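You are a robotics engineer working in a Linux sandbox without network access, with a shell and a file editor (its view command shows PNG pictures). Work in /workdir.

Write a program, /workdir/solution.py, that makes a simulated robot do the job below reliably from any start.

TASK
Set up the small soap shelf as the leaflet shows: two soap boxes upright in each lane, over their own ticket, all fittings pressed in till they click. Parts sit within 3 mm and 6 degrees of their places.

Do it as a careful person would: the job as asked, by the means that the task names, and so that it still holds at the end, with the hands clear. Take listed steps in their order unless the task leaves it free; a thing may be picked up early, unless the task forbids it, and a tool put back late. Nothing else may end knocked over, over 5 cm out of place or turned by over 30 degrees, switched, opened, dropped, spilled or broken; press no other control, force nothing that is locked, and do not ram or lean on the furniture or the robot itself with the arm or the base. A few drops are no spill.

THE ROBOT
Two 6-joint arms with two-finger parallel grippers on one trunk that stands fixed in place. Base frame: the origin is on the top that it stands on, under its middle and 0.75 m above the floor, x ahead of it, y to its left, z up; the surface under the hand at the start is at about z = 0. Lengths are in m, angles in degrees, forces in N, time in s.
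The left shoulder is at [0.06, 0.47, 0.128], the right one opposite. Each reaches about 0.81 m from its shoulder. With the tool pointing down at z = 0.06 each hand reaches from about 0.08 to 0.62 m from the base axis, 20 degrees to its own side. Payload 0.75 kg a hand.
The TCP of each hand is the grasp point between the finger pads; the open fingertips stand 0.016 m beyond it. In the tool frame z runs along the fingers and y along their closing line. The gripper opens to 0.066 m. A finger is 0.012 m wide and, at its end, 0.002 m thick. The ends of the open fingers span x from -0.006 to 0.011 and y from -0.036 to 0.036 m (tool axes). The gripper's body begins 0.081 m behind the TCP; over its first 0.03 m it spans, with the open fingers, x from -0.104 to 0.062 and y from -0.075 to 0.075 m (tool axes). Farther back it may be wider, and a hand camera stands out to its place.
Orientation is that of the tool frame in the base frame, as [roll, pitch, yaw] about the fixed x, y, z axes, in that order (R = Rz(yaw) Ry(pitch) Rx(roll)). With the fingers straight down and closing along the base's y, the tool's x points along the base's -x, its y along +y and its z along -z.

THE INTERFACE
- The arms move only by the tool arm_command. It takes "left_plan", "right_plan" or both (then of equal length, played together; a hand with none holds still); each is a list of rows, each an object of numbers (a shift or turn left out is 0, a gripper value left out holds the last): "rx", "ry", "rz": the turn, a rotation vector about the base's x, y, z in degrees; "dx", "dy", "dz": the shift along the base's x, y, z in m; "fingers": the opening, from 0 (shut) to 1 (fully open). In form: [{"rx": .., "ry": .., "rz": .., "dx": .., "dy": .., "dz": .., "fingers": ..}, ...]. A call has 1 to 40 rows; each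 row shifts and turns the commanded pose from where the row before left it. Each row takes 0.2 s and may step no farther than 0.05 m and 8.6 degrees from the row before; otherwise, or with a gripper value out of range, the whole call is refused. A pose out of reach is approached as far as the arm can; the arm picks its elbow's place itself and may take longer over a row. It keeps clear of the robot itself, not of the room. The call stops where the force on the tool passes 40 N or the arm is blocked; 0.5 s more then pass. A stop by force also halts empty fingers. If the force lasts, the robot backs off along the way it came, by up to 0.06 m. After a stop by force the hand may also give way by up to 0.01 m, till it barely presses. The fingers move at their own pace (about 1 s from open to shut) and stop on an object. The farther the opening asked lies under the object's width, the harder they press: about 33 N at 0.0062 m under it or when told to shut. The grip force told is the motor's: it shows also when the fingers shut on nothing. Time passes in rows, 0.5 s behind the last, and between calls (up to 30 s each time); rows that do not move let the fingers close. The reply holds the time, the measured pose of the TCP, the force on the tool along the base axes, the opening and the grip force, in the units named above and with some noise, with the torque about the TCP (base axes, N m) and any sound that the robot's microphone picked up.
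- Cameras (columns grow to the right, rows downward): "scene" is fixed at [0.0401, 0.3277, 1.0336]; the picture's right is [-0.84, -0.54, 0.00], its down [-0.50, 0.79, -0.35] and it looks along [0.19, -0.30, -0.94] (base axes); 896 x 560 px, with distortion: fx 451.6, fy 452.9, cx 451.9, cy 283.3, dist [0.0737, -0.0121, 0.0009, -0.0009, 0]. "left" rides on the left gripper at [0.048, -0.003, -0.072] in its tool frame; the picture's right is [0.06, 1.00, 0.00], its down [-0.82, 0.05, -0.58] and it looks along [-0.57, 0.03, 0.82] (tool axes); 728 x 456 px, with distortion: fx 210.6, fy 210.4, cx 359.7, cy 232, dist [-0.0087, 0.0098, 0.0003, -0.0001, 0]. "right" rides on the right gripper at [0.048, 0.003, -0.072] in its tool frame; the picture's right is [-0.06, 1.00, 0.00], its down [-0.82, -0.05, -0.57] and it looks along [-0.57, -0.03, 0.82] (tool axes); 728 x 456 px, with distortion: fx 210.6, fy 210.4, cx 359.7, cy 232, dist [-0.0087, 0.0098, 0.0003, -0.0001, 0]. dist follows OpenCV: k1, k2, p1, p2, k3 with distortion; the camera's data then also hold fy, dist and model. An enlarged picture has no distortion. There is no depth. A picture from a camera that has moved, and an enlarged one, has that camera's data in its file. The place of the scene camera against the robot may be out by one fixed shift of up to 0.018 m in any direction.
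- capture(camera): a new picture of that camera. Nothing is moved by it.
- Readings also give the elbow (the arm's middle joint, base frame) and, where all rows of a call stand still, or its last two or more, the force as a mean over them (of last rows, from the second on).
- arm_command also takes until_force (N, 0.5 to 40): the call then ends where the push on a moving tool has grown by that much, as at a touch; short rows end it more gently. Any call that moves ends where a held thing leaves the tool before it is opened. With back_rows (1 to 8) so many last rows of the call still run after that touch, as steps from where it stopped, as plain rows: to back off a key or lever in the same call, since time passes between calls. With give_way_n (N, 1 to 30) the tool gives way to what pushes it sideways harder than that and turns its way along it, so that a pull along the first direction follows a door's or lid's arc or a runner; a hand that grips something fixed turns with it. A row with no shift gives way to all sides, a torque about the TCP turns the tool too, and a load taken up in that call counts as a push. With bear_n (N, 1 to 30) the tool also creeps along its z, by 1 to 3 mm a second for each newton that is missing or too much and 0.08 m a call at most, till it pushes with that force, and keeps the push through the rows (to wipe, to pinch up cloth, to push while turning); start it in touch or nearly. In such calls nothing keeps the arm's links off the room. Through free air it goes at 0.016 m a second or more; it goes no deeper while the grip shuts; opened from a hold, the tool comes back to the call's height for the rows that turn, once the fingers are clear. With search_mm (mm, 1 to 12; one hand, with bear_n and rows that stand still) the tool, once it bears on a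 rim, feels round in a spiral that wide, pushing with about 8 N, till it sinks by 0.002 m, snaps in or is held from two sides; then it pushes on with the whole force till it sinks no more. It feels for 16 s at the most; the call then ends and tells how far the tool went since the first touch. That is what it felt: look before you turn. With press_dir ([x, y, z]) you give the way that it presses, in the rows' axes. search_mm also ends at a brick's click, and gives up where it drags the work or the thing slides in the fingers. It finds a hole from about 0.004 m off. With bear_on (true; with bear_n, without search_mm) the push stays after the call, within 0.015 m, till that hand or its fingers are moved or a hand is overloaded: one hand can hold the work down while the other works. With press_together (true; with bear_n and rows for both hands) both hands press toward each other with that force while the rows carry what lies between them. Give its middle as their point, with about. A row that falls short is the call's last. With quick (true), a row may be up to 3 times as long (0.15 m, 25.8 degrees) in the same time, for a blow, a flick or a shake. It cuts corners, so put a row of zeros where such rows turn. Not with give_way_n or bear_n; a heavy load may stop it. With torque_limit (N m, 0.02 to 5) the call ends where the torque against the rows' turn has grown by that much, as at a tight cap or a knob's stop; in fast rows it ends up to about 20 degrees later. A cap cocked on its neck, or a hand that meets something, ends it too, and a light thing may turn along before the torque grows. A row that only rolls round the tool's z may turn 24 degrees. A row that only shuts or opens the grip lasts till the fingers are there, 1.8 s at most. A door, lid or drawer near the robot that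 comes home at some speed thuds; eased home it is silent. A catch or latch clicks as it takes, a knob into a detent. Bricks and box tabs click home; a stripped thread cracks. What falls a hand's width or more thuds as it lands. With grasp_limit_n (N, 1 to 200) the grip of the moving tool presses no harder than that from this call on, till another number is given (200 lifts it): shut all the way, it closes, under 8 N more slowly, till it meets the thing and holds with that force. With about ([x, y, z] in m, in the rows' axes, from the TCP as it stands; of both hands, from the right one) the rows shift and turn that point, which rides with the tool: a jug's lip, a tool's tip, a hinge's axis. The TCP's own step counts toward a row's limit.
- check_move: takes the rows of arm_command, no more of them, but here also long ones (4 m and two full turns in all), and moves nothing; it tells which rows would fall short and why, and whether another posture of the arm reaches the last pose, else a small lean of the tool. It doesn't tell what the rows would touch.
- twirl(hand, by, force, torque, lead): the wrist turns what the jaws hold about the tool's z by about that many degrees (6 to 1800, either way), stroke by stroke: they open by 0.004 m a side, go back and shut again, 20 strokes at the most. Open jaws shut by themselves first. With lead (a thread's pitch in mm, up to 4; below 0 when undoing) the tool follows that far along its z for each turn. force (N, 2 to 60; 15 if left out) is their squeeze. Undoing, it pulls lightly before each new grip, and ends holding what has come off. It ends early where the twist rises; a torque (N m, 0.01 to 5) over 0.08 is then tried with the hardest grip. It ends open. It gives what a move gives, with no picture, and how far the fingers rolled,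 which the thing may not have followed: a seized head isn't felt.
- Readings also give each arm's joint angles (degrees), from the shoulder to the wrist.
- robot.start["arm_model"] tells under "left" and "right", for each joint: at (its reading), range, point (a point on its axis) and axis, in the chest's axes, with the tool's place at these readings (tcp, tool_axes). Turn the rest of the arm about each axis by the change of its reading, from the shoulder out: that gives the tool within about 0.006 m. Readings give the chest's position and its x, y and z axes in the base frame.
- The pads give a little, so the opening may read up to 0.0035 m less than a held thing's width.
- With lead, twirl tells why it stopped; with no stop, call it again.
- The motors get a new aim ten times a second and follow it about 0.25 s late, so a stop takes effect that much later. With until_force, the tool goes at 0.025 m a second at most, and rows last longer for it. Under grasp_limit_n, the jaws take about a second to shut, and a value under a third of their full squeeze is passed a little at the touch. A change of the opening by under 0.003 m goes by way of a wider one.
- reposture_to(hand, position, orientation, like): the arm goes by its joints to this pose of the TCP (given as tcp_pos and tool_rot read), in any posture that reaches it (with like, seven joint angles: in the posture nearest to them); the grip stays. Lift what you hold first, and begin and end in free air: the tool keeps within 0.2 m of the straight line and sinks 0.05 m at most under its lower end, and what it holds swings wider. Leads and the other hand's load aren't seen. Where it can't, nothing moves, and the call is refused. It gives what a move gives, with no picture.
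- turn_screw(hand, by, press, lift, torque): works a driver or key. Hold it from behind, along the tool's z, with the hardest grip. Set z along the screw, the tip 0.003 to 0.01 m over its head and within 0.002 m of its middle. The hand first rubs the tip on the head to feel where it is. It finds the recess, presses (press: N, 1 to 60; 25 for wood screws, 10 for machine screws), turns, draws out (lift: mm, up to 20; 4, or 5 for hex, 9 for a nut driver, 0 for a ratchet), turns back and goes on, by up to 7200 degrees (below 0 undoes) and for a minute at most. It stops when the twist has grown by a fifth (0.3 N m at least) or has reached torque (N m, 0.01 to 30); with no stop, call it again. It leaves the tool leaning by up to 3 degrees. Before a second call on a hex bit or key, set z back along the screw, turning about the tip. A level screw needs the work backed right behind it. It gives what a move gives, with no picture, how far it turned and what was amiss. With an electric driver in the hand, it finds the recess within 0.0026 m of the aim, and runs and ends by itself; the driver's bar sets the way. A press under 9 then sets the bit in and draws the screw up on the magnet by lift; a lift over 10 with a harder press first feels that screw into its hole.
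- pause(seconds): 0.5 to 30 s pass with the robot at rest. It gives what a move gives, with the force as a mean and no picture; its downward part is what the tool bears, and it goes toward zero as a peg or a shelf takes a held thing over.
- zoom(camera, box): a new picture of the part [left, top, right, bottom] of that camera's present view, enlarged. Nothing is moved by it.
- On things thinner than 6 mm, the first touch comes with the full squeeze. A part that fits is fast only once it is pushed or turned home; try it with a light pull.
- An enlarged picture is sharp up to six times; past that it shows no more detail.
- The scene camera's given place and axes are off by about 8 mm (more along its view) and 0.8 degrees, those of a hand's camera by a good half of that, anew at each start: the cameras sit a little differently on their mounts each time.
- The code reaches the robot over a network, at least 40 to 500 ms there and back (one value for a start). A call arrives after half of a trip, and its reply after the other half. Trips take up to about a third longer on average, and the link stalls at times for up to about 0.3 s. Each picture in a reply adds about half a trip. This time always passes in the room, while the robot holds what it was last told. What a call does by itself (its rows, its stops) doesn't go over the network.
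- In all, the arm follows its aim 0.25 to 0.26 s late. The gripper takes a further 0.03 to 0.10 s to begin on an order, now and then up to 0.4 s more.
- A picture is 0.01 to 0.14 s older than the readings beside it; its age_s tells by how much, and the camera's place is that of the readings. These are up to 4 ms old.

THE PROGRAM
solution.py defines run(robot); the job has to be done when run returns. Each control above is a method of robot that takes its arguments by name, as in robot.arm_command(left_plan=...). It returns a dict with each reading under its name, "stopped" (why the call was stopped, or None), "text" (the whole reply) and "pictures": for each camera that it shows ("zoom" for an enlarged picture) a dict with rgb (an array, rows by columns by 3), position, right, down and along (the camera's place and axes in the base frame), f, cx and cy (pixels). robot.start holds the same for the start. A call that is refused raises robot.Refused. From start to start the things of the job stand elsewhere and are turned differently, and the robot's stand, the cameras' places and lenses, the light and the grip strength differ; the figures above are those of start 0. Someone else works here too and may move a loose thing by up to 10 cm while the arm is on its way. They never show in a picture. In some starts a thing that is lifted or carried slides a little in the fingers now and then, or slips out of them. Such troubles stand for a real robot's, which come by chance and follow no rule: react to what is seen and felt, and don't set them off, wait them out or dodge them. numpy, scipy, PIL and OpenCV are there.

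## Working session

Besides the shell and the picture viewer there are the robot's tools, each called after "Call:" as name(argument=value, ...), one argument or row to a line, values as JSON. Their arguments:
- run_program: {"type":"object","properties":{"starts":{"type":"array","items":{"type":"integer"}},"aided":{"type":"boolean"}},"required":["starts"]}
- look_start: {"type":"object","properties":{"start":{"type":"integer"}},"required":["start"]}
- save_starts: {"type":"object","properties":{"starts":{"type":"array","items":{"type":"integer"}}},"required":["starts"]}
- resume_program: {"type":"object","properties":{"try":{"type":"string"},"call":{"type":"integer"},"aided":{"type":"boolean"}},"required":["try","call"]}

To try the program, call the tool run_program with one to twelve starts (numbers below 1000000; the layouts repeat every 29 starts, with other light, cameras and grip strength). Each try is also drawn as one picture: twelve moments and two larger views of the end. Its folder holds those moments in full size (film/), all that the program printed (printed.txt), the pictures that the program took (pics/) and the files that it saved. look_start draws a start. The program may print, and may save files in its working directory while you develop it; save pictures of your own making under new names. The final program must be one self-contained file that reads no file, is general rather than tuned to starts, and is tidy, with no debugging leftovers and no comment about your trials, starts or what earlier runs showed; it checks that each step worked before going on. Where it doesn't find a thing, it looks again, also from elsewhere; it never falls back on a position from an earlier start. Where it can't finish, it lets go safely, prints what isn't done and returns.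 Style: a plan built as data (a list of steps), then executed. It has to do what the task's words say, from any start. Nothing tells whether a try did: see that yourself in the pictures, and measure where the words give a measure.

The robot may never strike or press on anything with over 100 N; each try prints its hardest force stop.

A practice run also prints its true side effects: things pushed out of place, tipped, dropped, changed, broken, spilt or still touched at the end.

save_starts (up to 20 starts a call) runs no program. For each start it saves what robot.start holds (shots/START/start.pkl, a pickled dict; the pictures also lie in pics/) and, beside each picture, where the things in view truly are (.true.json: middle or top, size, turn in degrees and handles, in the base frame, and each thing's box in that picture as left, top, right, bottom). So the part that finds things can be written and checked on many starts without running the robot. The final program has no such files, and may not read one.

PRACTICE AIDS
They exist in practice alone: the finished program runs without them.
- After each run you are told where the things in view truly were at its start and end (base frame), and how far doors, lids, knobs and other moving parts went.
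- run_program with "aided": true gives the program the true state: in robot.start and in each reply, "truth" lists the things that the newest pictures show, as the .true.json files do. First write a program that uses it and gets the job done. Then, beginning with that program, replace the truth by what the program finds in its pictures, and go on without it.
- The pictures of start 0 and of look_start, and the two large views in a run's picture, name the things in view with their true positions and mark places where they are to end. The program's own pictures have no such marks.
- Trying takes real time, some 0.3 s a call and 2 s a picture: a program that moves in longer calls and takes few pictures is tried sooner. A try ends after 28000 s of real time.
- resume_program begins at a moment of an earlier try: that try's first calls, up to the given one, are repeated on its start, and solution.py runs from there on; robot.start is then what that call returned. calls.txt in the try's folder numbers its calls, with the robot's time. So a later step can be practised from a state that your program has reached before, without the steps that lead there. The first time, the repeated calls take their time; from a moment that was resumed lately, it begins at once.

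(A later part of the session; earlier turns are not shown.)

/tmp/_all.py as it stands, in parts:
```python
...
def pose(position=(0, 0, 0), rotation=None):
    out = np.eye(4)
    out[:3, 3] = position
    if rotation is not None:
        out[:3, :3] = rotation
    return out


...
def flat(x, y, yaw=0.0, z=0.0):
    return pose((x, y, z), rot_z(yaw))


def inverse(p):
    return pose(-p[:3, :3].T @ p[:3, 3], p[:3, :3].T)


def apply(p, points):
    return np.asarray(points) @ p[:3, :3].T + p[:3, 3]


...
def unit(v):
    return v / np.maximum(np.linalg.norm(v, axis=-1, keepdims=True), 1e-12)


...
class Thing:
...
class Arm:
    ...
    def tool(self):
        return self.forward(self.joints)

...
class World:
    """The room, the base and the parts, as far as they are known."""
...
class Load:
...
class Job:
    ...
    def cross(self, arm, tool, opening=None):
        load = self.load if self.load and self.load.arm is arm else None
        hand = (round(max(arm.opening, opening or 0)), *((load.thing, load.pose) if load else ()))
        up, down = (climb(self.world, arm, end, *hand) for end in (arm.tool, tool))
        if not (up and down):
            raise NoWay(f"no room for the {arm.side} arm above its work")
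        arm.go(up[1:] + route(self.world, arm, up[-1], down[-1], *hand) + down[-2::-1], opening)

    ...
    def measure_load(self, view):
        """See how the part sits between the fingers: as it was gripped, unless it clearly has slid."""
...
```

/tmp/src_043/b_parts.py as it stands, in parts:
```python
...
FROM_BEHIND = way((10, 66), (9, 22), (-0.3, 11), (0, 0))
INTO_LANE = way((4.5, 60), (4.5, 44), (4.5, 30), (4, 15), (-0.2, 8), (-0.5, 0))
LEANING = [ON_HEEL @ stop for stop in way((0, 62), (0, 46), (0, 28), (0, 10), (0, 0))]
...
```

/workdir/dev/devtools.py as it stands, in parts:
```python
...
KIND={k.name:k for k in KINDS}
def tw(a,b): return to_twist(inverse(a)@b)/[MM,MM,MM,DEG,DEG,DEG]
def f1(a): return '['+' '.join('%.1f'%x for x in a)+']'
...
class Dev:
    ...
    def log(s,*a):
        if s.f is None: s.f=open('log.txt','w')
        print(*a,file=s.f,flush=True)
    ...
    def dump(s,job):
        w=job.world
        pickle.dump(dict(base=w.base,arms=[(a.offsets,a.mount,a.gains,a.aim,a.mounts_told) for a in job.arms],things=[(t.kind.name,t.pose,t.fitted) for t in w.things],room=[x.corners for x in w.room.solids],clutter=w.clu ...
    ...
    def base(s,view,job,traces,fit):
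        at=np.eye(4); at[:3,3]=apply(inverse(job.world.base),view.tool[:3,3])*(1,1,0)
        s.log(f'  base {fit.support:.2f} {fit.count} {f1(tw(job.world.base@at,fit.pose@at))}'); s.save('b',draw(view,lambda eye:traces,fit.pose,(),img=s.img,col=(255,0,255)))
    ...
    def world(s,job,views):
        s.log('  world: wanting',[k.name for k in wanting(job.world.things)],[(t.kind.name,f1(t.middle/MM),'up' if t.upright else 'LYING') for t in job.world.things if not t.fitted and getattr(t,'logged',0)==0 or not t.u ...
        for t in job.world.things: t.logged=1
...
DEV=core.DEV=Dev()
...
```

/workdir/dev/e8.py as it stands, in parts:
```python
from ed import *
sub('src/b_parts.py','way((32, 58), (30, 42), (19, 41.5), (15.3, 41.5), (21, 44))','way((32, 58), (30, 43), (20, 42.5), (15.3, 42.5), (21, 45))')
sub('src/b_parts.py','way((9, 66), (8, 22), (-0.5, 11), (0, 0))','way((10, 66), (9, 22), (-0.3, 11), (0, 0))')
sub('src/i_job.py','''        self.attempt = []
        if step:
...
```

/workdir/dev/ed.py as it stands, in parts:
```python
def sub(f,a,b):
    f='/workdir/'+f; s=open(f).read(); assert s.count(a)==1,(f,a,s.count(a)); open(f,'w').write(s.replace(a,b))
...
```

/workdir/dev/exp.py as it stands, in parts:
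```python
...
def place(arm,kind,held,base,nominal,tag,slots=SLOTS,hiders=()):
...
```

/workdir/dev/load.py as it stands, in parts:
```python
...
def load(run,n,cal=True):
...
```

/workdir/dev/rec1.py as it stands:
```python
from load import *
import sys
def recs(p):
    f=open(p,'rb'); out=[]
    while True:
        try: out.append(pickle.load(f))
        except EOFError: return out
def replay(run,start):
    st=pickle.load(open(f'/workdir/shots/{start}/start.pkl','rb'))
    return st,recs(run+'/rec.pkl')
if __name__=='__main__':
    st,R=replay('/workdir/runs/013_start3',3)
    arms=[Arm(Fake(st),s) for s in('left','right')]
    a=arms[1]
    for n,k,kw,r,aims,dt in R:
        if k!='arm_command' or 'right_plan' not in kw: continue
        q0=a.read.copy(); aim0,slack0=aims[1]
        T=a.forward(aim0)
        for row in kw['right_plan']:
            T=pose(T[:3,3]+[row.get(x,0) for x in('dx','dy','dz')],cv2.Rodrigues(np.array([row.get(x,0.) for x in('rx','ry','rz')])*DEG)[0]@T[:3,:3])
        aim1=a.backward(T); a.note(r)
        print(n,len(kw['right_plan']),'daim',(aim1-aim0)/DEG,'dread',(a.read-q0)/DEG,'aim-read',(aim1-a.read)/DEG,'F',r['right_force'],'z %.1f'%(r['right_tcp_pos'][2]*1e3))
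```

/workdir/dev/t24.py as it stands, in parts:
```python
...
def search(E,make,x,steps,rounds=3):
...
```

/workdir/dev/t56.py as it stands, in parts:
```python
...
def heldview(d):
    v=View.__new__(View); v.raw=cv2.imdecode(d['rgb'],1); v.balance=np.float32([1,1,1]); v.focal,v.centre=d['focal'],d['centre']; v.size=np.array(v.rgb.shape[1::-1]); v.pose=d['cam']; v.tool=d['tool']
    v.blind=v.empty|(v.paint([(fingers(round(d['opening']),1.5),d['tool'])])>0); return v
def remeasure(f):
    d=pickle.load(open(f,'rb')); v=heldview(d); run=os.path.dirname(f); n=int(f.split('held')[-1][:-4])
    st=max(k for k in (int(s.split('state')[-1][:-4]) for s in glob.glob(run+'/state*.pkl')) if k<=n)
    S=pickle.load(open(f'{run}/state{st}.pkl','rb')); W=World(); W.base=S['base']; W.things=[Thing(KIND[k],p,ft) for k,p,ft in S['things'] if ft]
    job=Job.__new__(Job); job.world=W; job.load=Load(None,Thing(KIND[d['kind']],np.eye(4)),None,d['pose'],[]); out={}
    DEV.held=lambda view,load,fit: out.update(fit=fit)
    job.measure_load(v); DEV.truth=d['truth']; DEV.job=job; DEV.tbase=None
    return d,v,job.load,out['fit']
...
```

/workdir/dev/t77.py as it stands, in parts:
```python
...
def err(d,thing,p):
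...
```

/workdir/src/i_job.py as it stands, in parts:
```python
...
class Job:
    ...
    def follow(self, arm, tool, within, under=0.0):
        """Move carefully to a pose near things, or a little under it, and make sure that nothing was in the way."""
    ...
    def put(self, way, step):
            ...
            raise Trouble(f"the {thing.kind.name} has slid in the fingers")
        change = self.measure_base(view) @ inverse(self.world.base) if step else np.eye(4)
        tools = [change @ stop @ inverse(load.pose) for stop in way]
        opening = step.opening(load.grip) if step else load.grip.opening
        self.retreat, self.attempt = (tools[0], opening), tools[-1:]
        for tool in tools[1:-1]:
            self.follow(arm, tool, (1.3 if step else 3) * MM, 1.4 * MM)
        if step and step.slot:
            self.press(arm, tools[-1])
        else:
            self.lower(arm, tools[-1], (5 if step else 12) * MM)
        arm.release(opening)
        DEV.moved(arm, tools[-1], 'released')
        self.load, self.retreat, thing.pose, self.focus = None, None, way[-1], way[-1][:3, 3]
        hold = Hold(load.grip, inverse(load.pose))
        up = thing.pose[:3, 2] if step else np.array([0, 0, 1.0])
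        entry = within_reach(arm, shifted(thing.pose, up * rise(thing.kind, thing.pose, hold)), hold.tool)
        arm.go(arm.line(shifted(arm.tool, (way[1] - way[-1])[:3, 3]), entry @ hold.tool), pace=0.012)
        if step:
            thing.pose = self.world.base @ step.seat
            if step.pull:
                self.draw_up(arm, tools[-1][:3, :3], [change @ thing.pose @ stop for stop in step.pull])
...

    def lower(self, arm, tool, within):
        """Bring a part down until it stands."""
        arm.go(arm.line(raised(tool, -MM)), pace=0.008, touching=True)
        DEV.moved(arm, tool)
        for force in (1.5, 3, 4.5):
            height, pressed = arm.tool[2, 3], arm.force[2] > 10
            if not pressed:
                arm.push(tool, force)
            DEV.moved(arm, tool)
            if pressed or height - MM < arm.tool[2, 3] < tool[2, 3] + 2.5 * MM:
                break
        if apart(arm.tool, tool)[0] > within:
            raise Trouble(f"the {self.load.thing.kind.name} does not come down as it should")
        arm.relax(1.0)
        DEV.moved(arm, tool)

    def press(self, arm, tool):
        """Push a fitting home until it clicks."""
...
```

```bash
cd /workdir/dev; cat fin.py; python3 fin.py ../runs/037_* ../runs/04[0-3]_*
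```

```text
from rec1 import *
from devtools import f1
def final(run):
    "last known true place of each thing against its seat"
    seats={}; base=None
    for n,k,kw,r,aims,dt in recs(run+'/rec.pkl'):
        T=r.get('truth') or []
        T=T['things'] if isinstance(T,dict) else T
        for t in T:
            if 'base' in t['name']: base=flat(*t['centre'][:2],t['yaw']*DEG)
        if base is None: continue
        for t in T:
            p=apply(inverse(base),t['centre'])/MM
            c=[(np.linalg.norm(p-s.place-s.kind.shape.middle/MM),i) for i,s in enumerate(PLAN) if s.kind.name.split()[-1] in t['name'] and (s.kind.colour not in LANES or s.kind.colour in t['name'])]
            if c and min(c)[0]<14:
                i=min(c)[1]; seats[i]=(n,p-PLAN[i].place-PLAN[i].kind.shape.middle/MM,(t['yaw']-yaw_of(base)/DEG+90)%(180 if PLAN[i].kind.two_faced else 360)-90,t['tilt'])
    return seats
if __name__=='__main__':
  for run in sys.argv[1:]:
    S=final(run); print(run[-12:],'boxes',' '.join(f1(S[i][1])+'%.0f'%S[i][2] for i in range(7,13) if i in S),'| odd',[(i,n,f1(d),round(y),t) for i,(n,d,y,t) in S.items() if not 7<=i<13 and (np.abs(d).max()>1.4 or abs(y)>2 or t>2)],'unseen',[i for i in range(19) if i not in S])
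/037_start36 boxes [0.8 1.6 0.1]0 [0.1 -0.1 0.1]0 [-1.5 -0.7 0.1]0 [0.1 1.4 0.1]-2 [-0.5 0.6 0.1]-1 [-1.0 0.9 0.1]-1 | odd [] unseen [6, 15, 17, 18]
/037_start39 boxes [-2.0 -0.0 0.1]0 [-0.0 -0.0 0.1]0 [-2.0 -1.0 0.1]0 [-1.0 0.5 0.1]-2 [0.0 0.5 0.1]-2 [-2.0 1.5 0.1]0 | odd [] unseen [6, 14, 18]
/037_start40 boxes [2.0 -1.0 0.1]0 [-1.0 1.0 0.1]0 [1.0 -1.0 0.1]0 [2.0 1.5 0.1]0 [0.0 -0.5 0.1]0 [1.0 0.5 0.1]0 | odd [] unseen [4, 13, 17, 18]
/037_start42 boxes [-1.3 0.5 0.1]0 [-2.3 -1.0 0.1]-1 [-1.3 -1.4 0.1]-1 [0.2 1.0 0.1]2 [-1.8 0.5 0.1]-1 [-0.8 0.0 0.1]-1 | odd [] unseen [4, 14, 18]
/037_start43 boxes [0.0 -2.0 0.1]0 [-0.0 -1.0 0.1]0 [-2.0 -0.0 0.1]0 [1.0 0.5 0.1]-1 [0.0 0.5 0.1]-1 [0.0 -0.5 0.1]0 | odd [] unseen [5, 15, 17, 18]
/037_start45 boxes [1.6 -1.6 0.1]1 [-0.3 -1.0 0.1]0 [-0.3 0.5 0.1]0 [-0.8 1.0 0.1]0 [2.2 -0.5 0.1]0 [0.3 1.0 0.1]-1 | odd [(3, 532, '[-0.7 1.8 0.0]', 0, 0), (6, 532, '[0.4 1.5 0.5]', 0, 0)] unseen [4, 15, 16, 17, 18]
/037_start47 boxes [-2.0 -1.0 0.1]0 [1.0 -1.0 0.1]0 [0.0 -1.0 0.1]0 [1.0 -2.5 0.1]0 [1.0 -1.5 0.1]-2 [0.0 -0.5 0.1]0 | odd [(13, 454, '[1.0 4.6 7.0]', 0, 1)] unseen [6, 17, 18]
/037_start48 boxes [1.0 -1.0 0.1]0 [-1.0 -0.0 0.1]0 [-1.0 -1.0 0.1]0 [0.0 0.5 0.1]1 [1.0 -0.5 0.1]0 [2.0 -0.5 0.1]-1 | odd [] unseen [5, 15, 17, 18]
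/040_start36 boxes  | odd [] unseen [0, 1, 2, 3, 4, 5, 6, 7, 8, 9, 10, 11, 12, 13, 14, 15, 16, 17, 18]
/041_start45 boxes [1.6 -1.6 0.1]1 [-0.3 -1.0 0.1]0 [-0.3 0.5 0.1]0 [-0.8 1.0 0.1]0 [2.2 -0.5 0.1]0 [0.3 1.0 0.1]-1 | odd [(3, 612, '[-0.7 1.8 0.0]', 0, 0), (6, 612, '[0.4 1.5 0.5]', 0, 0)] unseen [4, 15, 18]
/042_start45 boxes [1.6 -1.6 0.1]1 [-0.3 -1.0 0.1]0 [-0.3 0.5 0.1]0 [-0.8 1.0 0.1]0 [2.2 -0.5 0.1]0 [0.3 1.0 0.1]-1 | odd [(3, 557, '[-0.7 1.8 0.0]', 0, 0), (6, 557, '[0.4 1.5 0.5]', 0, 0)] unseen [4, 15, 17, 18]
/043_start47 boxes [1.0 -1.0 0.1]0 [-1.0 -0.0 0.1]0 [0.0 -1.0 0.1]0 [-1.0 -0.5 0.1]-3 [-1.0 -0.5 0.1]-2 [0.0 0.5 0.1]1 | odd [] unseen [6, 14, 17, 18]
/043_start58 boxes [1.0 -2.0 0.1]0 [-1.0 -2.0 0.1]0 [-0.0 -1.0 0.1]0 [2.0 -0.5 0.1]1 [-1.0 0.5 0.1]0 [-1.0 1.5 0.1]1 | odd [] unseen [4, 14, 17, 18]
/043_start59 boxes [1.0 1.0 0.1]0 [-1.0 -0.0 0.1]0 [-2.0 -1.0 0.1]0 [0.0 1.5 0.1]0 [-1.0 -0.5 0.1]-2 [-1.0 -0.5 0.1]-1 | odd [] unseen [4, 14, 17, 18]
/043_start60 boxes [-2.6 -0.5 0.1]0 [-1.5 -0.6 0.1]0 [-2.0 -2.3 0.1]0 [-1.0 1.5 0.1]0 [-1.5 -0.2 0.1]0 [-1.8 -4.0 0.1]0 | odd [] unseen [4, 14, 18]
/043_start61 boxes [0.0 -0.0 0.1]0 [-1.0 -0.0 0.1]0 [-1.0 -1.0 0.1]0 [0.0 -1.5 0.1]0 [1.0 0.5 0.1]1 [-1.0 0.5 0.1]-2 | odd [] unseen [5, 14, 17, 18]
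/043_start62 boxes [0.3 -0.1 0.1]0 [-0.6 1.0 0.1]-1 [-1.5 2.1 0.1]-1 [-0.5 1.5 0.1]0 [0.5 0.5 0.1]1 [-1.5 0.6 0.1]-2 | odd [] unseen [4, 14, 17, 18]
/043_start63 boxes [1.0 1.0 0.1]0 [0.0 2.0 0.1]0 [0.0 -0.0 0.1]-1 [2.0 0.5 0.1]0 [1.0 0.5 0.1]-1 [0.0 1.5 0.1]0 | odd [] unseen [5, 15, 17, 18]
/043_start64 boxes [0.0 1.0 0.1]0 [-0.0 -1.0 0.1]0 [-0.0 -1.0 0.1]0 [1.0 0.5 0.1]0 [2.0 0.5 0.1]1 [-1.0 -2.5 0.1]0 | odd [] unseen [13, 17, 18]
```

```bash
cd /workdir/dev; cat > t80.py <<'E'
from w import *
import re
def nums(l,k=0): return np.array([float(x) for x in l.split('[')[k+1].split(']')[0].split()])
rows=[]
for run in sys.argv[1:]:
    R=list(recs(run+'/rec.pkl')); blks=open(run+'/log.txt').read().split('\n#')
    starts=[int(m[1]) if (m:=re.search(r'call (\d+) t=',b.split('\n')[0])) else None for b in blks]
    for k,blk in enumerate(blks):
        L=blk.split('\n'); m=re.search(r'the (\w+) box at (\S+), (\S+) mm on the base (\w+) final',L[0])
        if not m or 'TROUBLE' in blk or k+1>=len(blks): continue
        i=[j for j,l in enumerate(L) if 'released' in l][0]; b=[j for j,l in enumerate(L) if l.startswith('  base')][0]
        T=None
        for n,_,kw,r,*_ in R:
            if n>starts[k+1]: break
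            if r.get('truth'): T=r['truth']
        T=T['things'] if isinstance(T,dict) else T
        tb=[flat(*t['centre'][:2],t['yaw']*DEG) for t in T if 'base' in t['name']]
        if not tb: continue
        e=[apply(inverse(tb[0]),t['centre'])[:2]/MM-(float(m[2]),float(m[3])) for t in T if m[1] in t['name'] and 'box' in t['name']]
        if not e: continue
        e=min(e,key=np.linalg.norm)
        if np.linalg.norm(e)>8: continue
        j=i-2
        rows.append((float(m[3])>0,*e,*nums(L[i-1])[:2],*nums(L[i])[:2],*nums(L[i-1],1),*nums(L[b])[:2],m[4]=='left'))
A=np.array(rows,float); np.set_printoptions(precision=2,suppress=True,linewidth=170)
for rear in(0,1):
    a=A[A[:,0]==rear]; print('rear' if rear else 'front',len(a)); 
    for nm,v in(('true',a[:,1:3]),('miss',a[:,3:5]),('released',a[:,5:7]),('true-miss',a[:,1:3]-a[:,3:5]),('turn',a[:,7:10]),('base',a[:,10:12])): print(' ',nm,v.mean(0),v.std(0))
    for ax in(0,1):
        X=np.c_[a[:,3+ax],a[:,5+ax]-a[:,3+ax],a[:,8-ax],a[:,10+ax],a[:,12],np.ones(len(a))]; c=np.linalg.lstsq(X,a[:,1+ax],rcond=None)[0]; print('  fit miss,release,turn,base,left,1',c,(X@c-a[:,1+ax]).std())
E
python3 t80.py ../runs/037_* ../runs/043_* ../runs/032_*
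```

```text
front 53
  true [-0.38 -0.34] [1.29 0.92]
  miss [-0.12 -0.2 ] [0.81 0.55]
  released [-0.23 -0.32] [1.01 0.78]
  true-miss [-0.25 -0.13] [0.75 0.78]
  turn [ 0.17  0.2  -0.  ] [0.27 0.38 0.16]
  base [ 0.24 -0.35] [0.53 0.47]
  fit miss,release,turn,base,left,1 [ 1.19  0.04  0.17  0.43  0.99 -0.57] 0.6140023294739787
  fit miss,release,turn,base,left,1 [ 0.78  0.23 -0.02  0.16  0.27 -0.15] 0.7627864210192882
rear 55
  true [0.02 1.09] [1.19 1.71]
  miss [0.27 0.05] [0.87 0.64]
  released [ 0.09 -0.03] [0.83 0.77]
  true-miss [-0.25  1.04] [1.01 1.76]
  turn [0.62 0.02 0.15] [0.41 0.32 0.31]
  base [ 0.18 -0.26] [0.46 0.36]
  fit miss,release,turn,base,left,1 [ 0.96 -0.02 -0.68  0.72  1.41 -0.75] 0.7161343324323344
  fit miss,release,turn,base,left,1 [ 0.05  0.16 -0.33  1.17  1.15  1.29] 1.5495959887169526
```

```bash
cd /workdir/dev; cat > t81.py <<'E'
from w import *
import re
def nums(l,k=0): return np.array([float(x) for x in l.split('[')[k+1].split(']')[0].split()])
rows=[]
for run in sys.argv[1:]:
    for blk in open(run+'/log.txt').read().split('\n#'):
        L=blk.split('\n'); m=re.search(r'call (\d+) .*the (\w+) box at (\S+), (\S+) mm on the base (\w+) final',L[0])
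        if not m or 'TROUBLE' in blk: continue
        B=pickle.load(open(f'{run}/state{m[1]}.pkl','rb'))['base']
        sh=apply(inverse(B),SHOULDER*(1,1 if m[5]=='left' else -1,1))[:2]/MM
        r=unit(np.array([float(m[3]),float(m[4])])-sh); Rm=np.array([r,(-r[1],r[0])])
        i=[j for j,l in enumerate(L) if 'released' in l][0]; b=[j for j,l in enumerate(L) if l.startswith('  base')][0]
        S=[np.r_[Rm@nums(l)[:2],nums(l)[2],nums(l,2)[2]] for l in L[b+1:i+1] if l.startswith('    at')]
        rows.append((float(m[4])>0,S))
        if len(rows)%9==0: print('rear' if rows[-1][0] else 'front',' '.join(f1(s) for s in S))
for rear in(0,1):
  for k in(-5,-4,-3,-2,-1):
    a=np.array([S[k] for r,S in rows if r==rear]); print(rear,k,f1(a.mean(0)),np.round(a.std(0),2))
E
python3 t81.py ../runs/037_* ../runs/043_* ../runs/032_*
```

```text
rear [-1.2 -0.6 2.2 0.6] [-0.1 0.4 1.2 0.3] [0.8 0.2 -1.3 0.2] [1.7 -0.3 0.1 0.0] [1.0 0.3 -1.1 -0.2] [0.5 -0.3 0.1 0.0] [0.2 0.0 -0.0 -0.5] [0.1 -0.2 -0.0 0.0] [0.3 -0.1 0.1 0.7]
front [-0.5 -0.6 -0.4 0.9] [0.7 -0.1 0.7 0.7] [0.3 0.5 0.6 1.4] [0.3 0.2 -0.7 0.5] [0.5 0.0 0.2 7.8] [0.5 0.0 0.1 10.9] [0.5 0.0 0.1 5.5] [-0.1 0.0 0.7 -0.9]
rear [-0.2 0.2 1.5 1.4] [0.0 -0.4 -0.4 0.0] [0.5 0.7 0.9 -0.3] [1.0 -0.5 0.1 1.4] [0.5 -0.6 0.2 1.5] [0.4 -0.6 0.2 2.3] [0.4 -0.6 0.3 -0.3]
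rear [0.0 1.0 -0.3 -2.9] [-0.1 -0.4 0.6 0.6] [0.2 -1.2 -0.1 1.3] [-0.0 0.7 -0.7 -0.7] [-0.4 -0.7 0.1 0.2] [-0.7 -0.0 -0.2 0.1] [-1.1 -0.3 -0.3 3.1] [-0.4 -0.2 -1.1 1.3]
front [-0.4 0.3 0.7 1.2] [-0.3 0.2 -0.3 1.1] [0.3 -1.2 0.2 1.5] [0.3 -0.4 -0.2 0.6] [-0.0 -0.2 -0.5 7.4] [0.1 -0.3 -0.7 13.3] [0.1 -0.4 -0.6 5.3] [-0.2 -0.2 -0.2 -0.8]
rear [-0.3 -1.5 1.9 0.8] [-0.0 -0.8 -0.0 0.2] [0.3 0.1 0.6 0.2] [-0.1 0.2 1.7 0.0] [1.1 -0.1 3.4 -0.7] [0.4 0.5 -0.3 1.2] [-2.5 -0.1 -0.4 0.1] [-2.7 -0.1 -0.3 0.9] [-2.3 0.5 -0.5 0.8]
front [0.1 -0.1 0.7 1.1] [-0.1 -0.2 -0.7 1.5] [0.8 -0.1 0.8 0.5] [-0.8 -0.5 -0.8 -1.3] [1.2 -0.5 1.7 1.8] [1.2 -0.5 1.3 6.0] [0.9 -0.4 0.9 2.1] [1.2 -0.7 2.1 -1.7]
front [0.2 -0.4 0.7 1.1] [0.3 -0.4 -1.2 -1.6] [0.3 0.0 0.4 1.7] [-0.6 -0.1 -0.8 1.1] [0.6 -0.8 0.3 12.5] [0.7 -0.9 0.3 11.3] [0.7 -0.9 0.4 7.3] [0.9 -1.1 0.3 -0.8]
rear [-0.7 -1.3 -0.8 -0.6] [-0.5 0.6 0.1 -1.5] [-0.1 -0.8 -0.7 -0.1] [0.1 -0.0 -0.2 -0.8] [0.1 -0.9 0.8 -0.2] [-0.5 -0.4 0.4 0.6] [-0.7 -0.8 0.3 2.5] [-0.4 -0.3 0.0 0.2]
rear [0.3 1.3 -0.1 -0.3] [0.3 -0.6 0.2 -0.7] [1.3 0.4 -0.3 0.2] [-0.4 -1.0 -0.5 -0.1] [-0.1 0.1 -0.1 -0.7] [-0.1 0.1 0.7 0.9] [-0.1 0.1 0.8 -1.5] [-0.1 0.1 0.7 2.9] [-0.1 -1.0 1.2 0.0]
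front [-0.4 -0.4 -0.9 -0.5] [0.7 -0.4 3.5 -0.2] [0.1 -0.0 -0.3 -1.2] [0.2 -0.6 1.8 -0.9] [0.5 -0.0 1.7 0.1] [-0.5 0.5 -0.7 6.6] [-0.5 0.5 -0.7 8.2] [-0.5 0.5 -0.7 5.0] [-0.5 0.5 -0.7 0.2]
rear [-0.7 -0.6 -1.4 0.3] [0.6 -0.1 -0.7 0.1] [0.8 0.6 0.9 -0.8] [-0.7 -0.4 -0.3 -0.8] [-1.2 -0.9 -0.4 -2.4] [-1.4 -1.4 -0.3 -0.7] [-1.3 -1.4 -0.0 -1.4]
0 -5 [0.1 -0.0 -0.0 0.2] [0.51 0.56 1.16 1.35]
0 -4 [0.3 0.1 0.1 4.3] [0.6  0.57 0.56 3.66]
0 -3 [0.3 0.2 -0.0 8.0] [0.69 0.6  0.54 4.9 ]
0 -2 [0.2 0.1 -0.0 5.1] [0.77 0.59 0.52 3.36]
0 -1 [0.3 0.3 0.2 -0.6] [1.   0.78 0.91 0.87]
1 -5 [0.2 -0.1 0.6 -0.3] [0.6  0.6  1.49 1.39]
1 -4 [0.2 -0.2 0.6 1.7] [0.54 0.68 0.96 2.47]
1 -3 [-0.0 -0.2 0.4 3.0] [0.77 0.7  0.96 3.89]
1 -2 [-0.2 -0.2 0.5 2.0] [0.81 0.74 0.99 3.52]
1 -1 [-0.1 -0.1 0.7 -0.6] [0.86 0.75 1.18 1.09]
```

```bash
cd /workdir/dev; cat > t82.py <<'E'
from t56 import *
from t77 import err
import re
from multiprocessing import Pool
def nums(l,k=0): return np.array([float(x) for x in l.split('[')[k+1].split(']')[0].split()])
def one(a):
    f,corr=a
    d=pickle.load(open(f,'rb'))
    if not d['truth']: return
    d,v,load,fit=remeasure.__globals__['remeasure2'](f)
    e=err(d,load.thing,fit.pose)
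    if e is None or fit.support<.6: return
    e=fit.pose[:3,:3]@e; B=d['base'][:3,:3]; c=B@corr[:3]
    fw=unit(-v.tool[:3,0]*(1,1,0)); sh=SHOULDER*(1,1 if d['side']=='left' else -1,1); r=unit((v.tool[:3,3]-sh)*(1,1,0))
    return dict(f=f,kind=d['kind'].split()[-1],e=e,c=c,fw=fw,r=r,side=d['side'],B=B,tool=v.tool,t=tw(v.tool@d['pose'],fit.pose),corr=corr)
import t56
def remeasure2(f):
    d=pickle.load(open(f,'rb')); v=heldview(d); run=os.path.dirname(f); n=int(f.split('held')[-1][:-4])
    st=max(k for k in (int(s.split('state')[-1][:-4]) for s in glob.glob(run+'/state*.pkl')) if k<=n)
    S=pickle.load(open(f'{run}/state{st}.pkl','rb')); W=World(); W.base=S['base']; W.things=[Thing(KIND[k],p,ft) for k,p,ft in S['things'] if ft]
    K=KIND[d['kind']]; g=[g for g in K.grips if g.axis==d['grip'][0]][0]
    job=Job.__new__(Job); job.world=W; job.load=Load(None,Thing(K,np.eye(4)),g,d['pose'],[]); out={}
    DEV.held=lambda view,load,fit: out.update(fit=fit)
    job.measure_load(v); DEV.truth=d['truth']; DEV.job=job; DEV.tbase=None
    return d,v,job.load,out['fit']
t56.remeasure2=remeasure2
if __name__=='__main__':
    J=[]
    for run in sorted(glob.glob('../runs/03[027]_*')+glob.glob('../runs/043_*')):
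        H=sorted(glob.glob(run+'/held*.pkl'),key=lambda f:int(f.split('held')[-1][:-4])); L=open(run+'/log.txt').read().split('\n')
        I=[i for i,l in enumerate(L) if l.startswith('  held')]
        if len(I)!=len(H): print('skip',run); continue
        J+=[(f,nums(L[i+1])) for f,i in zip(H,I) if L[i+1].startswith('  base')]
    with Pool(2) as p: R=[r for r in p.map(one,J,10) if r]
    pickle.dump(R,open('/tmp/held_eval2.pkl','wb')); print(len(R))
E
OMP_NUM_THREADS=1 OPENBLAS_NUM_THREADS=1 timeout 570 python3 t82.py
cat > t83.py <<'E'
from w import *
np.set_printoptions(precision=2,suppress=True,linewidth=170)
R=pickle.load(open('/tmp/held_eval2.pkl','rb'))
for k in('box','fence','divider','stop','ticket'):
    L=[r for r in R if r['kind']==k]; print(k,len(L))
    for nm,ax in(('tool fw',lambda r:r['fw']),('tool side',lambda r:np.cross((0,0,1),r['fw'])*(1 if r['side']=='left' else -1)),('radial',lambda r:r['r']),('up',lambda r:np.array((0,0,1.)))):
        e=np.array([r['e']@ax(r) for r in L]); c=np.array([r['c']@ax(r) for r in L])
        co=np.linalg.lstsq(np.c_[c,np.ones(len(c))],e,rcond=None)[0]
        print(f'  {nm:10s} raw {e.mean():.2f} sd {e.std():.2f} | corr {c.mean():.2f} sd {c.std():.2f} | left {(e-c).mean():.2f} sd {(e-c).std():.2f} | slope {co[0]:.2f}')
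E
python3 t83.py
```

```text
389
box 148
  tool fw    raw 0.43 sd 0.72 | corr -0.19 sd 0.50 | left 0.62 sd 1.12 | slope -0.98
  tool side  raw 0.17 sd 0.84 | corr -0.14 sd 0.48 | left 0.31 sd 1.20 | slope -1.08
  radial     raw 0.68 sd 0.66 | corr -0.40 sd 0.47 | left 1.08 sd 1.00 | slope -0.81
  up         raw 0.95 sd 0.75 | corr -0.46 sd 0.40 | left 1.42 sd 1.04 | slope -1.09
fence 48
  tool fw    raw -0.46 sd 1.39 | corr -0.20 sd 0.45 | left -0.26 sd 1.67 | slope -1.57
  tool side  raw 0.34 sd 0.67 | corr -0.19 sd 0.48 | left 0.53 sd 1.07 | slope -0.98
  radial     raw -0.28 sd 1.17 | corr -0.30 sd 0.44 | left 0.02 sd 1.42 | slope -1.18
  up         raw 0.64 sd 2.05 | corr -0.58 sd 0.29 | left 1.22 sd 2.08 | slope -0.43
divider 103
  tool fw    raw 0.24 sd 0.91 | corr -0.26 sd 0.45 | left 0.50 sd 1.21 | slope -1.08
  tool side  raw 0.05 sd 0.62 | corr 0.09 sd 0.35 | left -0.04 sd 0.88 | slope -1.07
  radial     raw 0.41 sd 0.71 | corr -0.36 sd 0.35 | left 0.77 sd 0.92 | slope -0.88
  up         raw 0.27 sd 2.14 | corr -0.51 sd 0.44 | left 0.78 sd 2.15 | slope 0.38
stop 54
  tool fw    raw 0.27 sd 0.69 | corr -0.43 sd 0.32 | left 0.70 sd 0.81 | slope -0.40
  tool side  raw -0.02 sd 0.52 | corr 0.10 sd 0.51 | left -0.12 sd 0.88 | slope -0.45
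  radial     raw 0.24 sd 0.59 | corr -0.38 sd 0.37 | left 0.62 sd 0.84 | slope -0.80
  up         raw 1.62 sd 1.08 | corr -0.97 sd 0.50 | left 2.59 sd 1.26 | slope -0.32
ticket 36
  tool fw    raw 0.18 sd 1.15 | corr -0.09 sd 0.57 | left 0.27 sd 1.66 | slope -1.72
  tool side  raw 0.08 sd 0.53 | corr 0.03 sd 0.34 | left 0.05 sd 0.71 | slope -0.47
  radial     raw 0.59 sd 0.38 | corr -0.39 sd 0.28 | left 0.98 sd 0.54 | slope -0.45
  up         raw 1.41 sd 0.90 | corr -0.33 sd 0.18 | left 1.75 sd 0.98 | slope -1.75
```

```bash
cd /workdir/dev; cat > t84.py <<'E'
from w import *
import re,collections
def nums(l,k=0): return np.array([float(x) for x in l.split('[')[k+1].split(']')[0].split()])
D=collections.defaultdict(list)
for run in sys.argv[1:]:
    for blk in open(run+'/log.txt').read().split('\n#'):
        L=blk.split('\n'); m=re.search(r'call (\d+) .*?(\w+) at (\S+), (\S+) mm on the base (\w+) final',L[0])
        if not m or 'TROUBLE' in blk or 'snap' not in blk: continue
        B=pickle.load(open(f'{run}/state{m[1]}.pkl','rb'))['base']
        sh=apply(inverse(B),SHOULDER*(1,1 if m[5]=='left' else -1,1))[:2]/MM
        r=unit(np.array([float(m[3]),float(m[4])])-sh); Rm=np.array([r,(-r[1],r[0])])
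        i=[j for j,l in enumerate(L) if 'released' in l][0]
        D[m[2]].append(np.r_[Rm@nums(L[i-1])[:2],nums(L[i-1])[2],sum(l.startswith('    at') for l in L[[j for j,l in enumerate(L) if l.startswith('  base')][0]:]),'wiggle' in blk])
for k,v in D.items(): v=np.array(v); print(k,len(v),np.round(v.mean(0),2),np.round(v.std(0),2))
E
python3 t84.py ../runs/037_* ../runs/043_* ../runs/035_*  2>&1 | tail -8
```

```text
Traceback (most recent call last):
  File "/workdir/dev/t84.py", line 6, in <module>
    for blk in open(run+'/log.txt').read().split('\n#'):
               ~~~~^^^^^^^^^^^^^^^^
FileNotFoundError: [Errno 2] No such file or directory: '../runs/035_start11/log.txt'
```

```bash
cd /workdir/dev; python3 t84.py ../runs/037_* ../runs/043_*  2>&1 | tail -8
```

```text
divider 62 [0.   0.02 0.35 6.5  0.11] [0.45 0.43 1.42 1.09 0.32]
fence 47 [ 0.18 -0.07  0.56  6.53  0.13] [0.56 0.47 1.6  1.62 0.33]
stop 44 [-0.76 -0.22 -0.08  8.39  0.  ] [0.72 0.67 0.97 2.08 0.  ]
ticket 42 [-0.19  0.01  0.08  7.45  0.14] [0.59 0.53 0.76 1.14 0.35]
flag 13 [-0.35 -0.74  0.28  6.54  0.62] [0.56 1.   0.99 0.75 0.49]
```

```bash
cd /workdir/dev; python3 - <<'E'
from ed import *
sub('src/i_job.py','''            self.press(arm, tools[-1])
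        else:
            self.lower(arm, tools[-1], (5 if step else 12) * MM)
''','''            self.press(arm, tools[-1])
        elif step:
            self.stand(arm, tools, step)
        else:
            self.lower(arm, tools[-1], 12 * MM)
''')
sub('src/i_job.py','''    def lower(self, arm, tool, within):''','''    def stand(self, arm, tools, step):
        """Lower a box on to the deck, and again if it lands beside its place."""
        for within in (0.8, 1.0, 1.2, 1.5, np.inf):
            self.lower(arm, tools[-1], 5 * MM)
            across, along = (apply(arm.tool, TIPS) - apply(tools[-1], TIPS)) @ self.world.base[:3, :2] / MM
            if math.hypot(across, along * (0.4 if step.pull else 1)) < within:
                return
            DEV.log("    again")
            for tool in tools[-3:-1]:
                self.follow(arm, tool, 1.3 * MM, 1.4 * MM)

    def lower(self, arm, tool, within):''')
sub('src/b_parts.py','''(4, 15), (-0.2, 8), (-0.5, 0))''','''(4, 15), (-0.3, 8), (-0.3, 0))''')
E
cp whole.py ../solution.py
```

```text
(no output)
```

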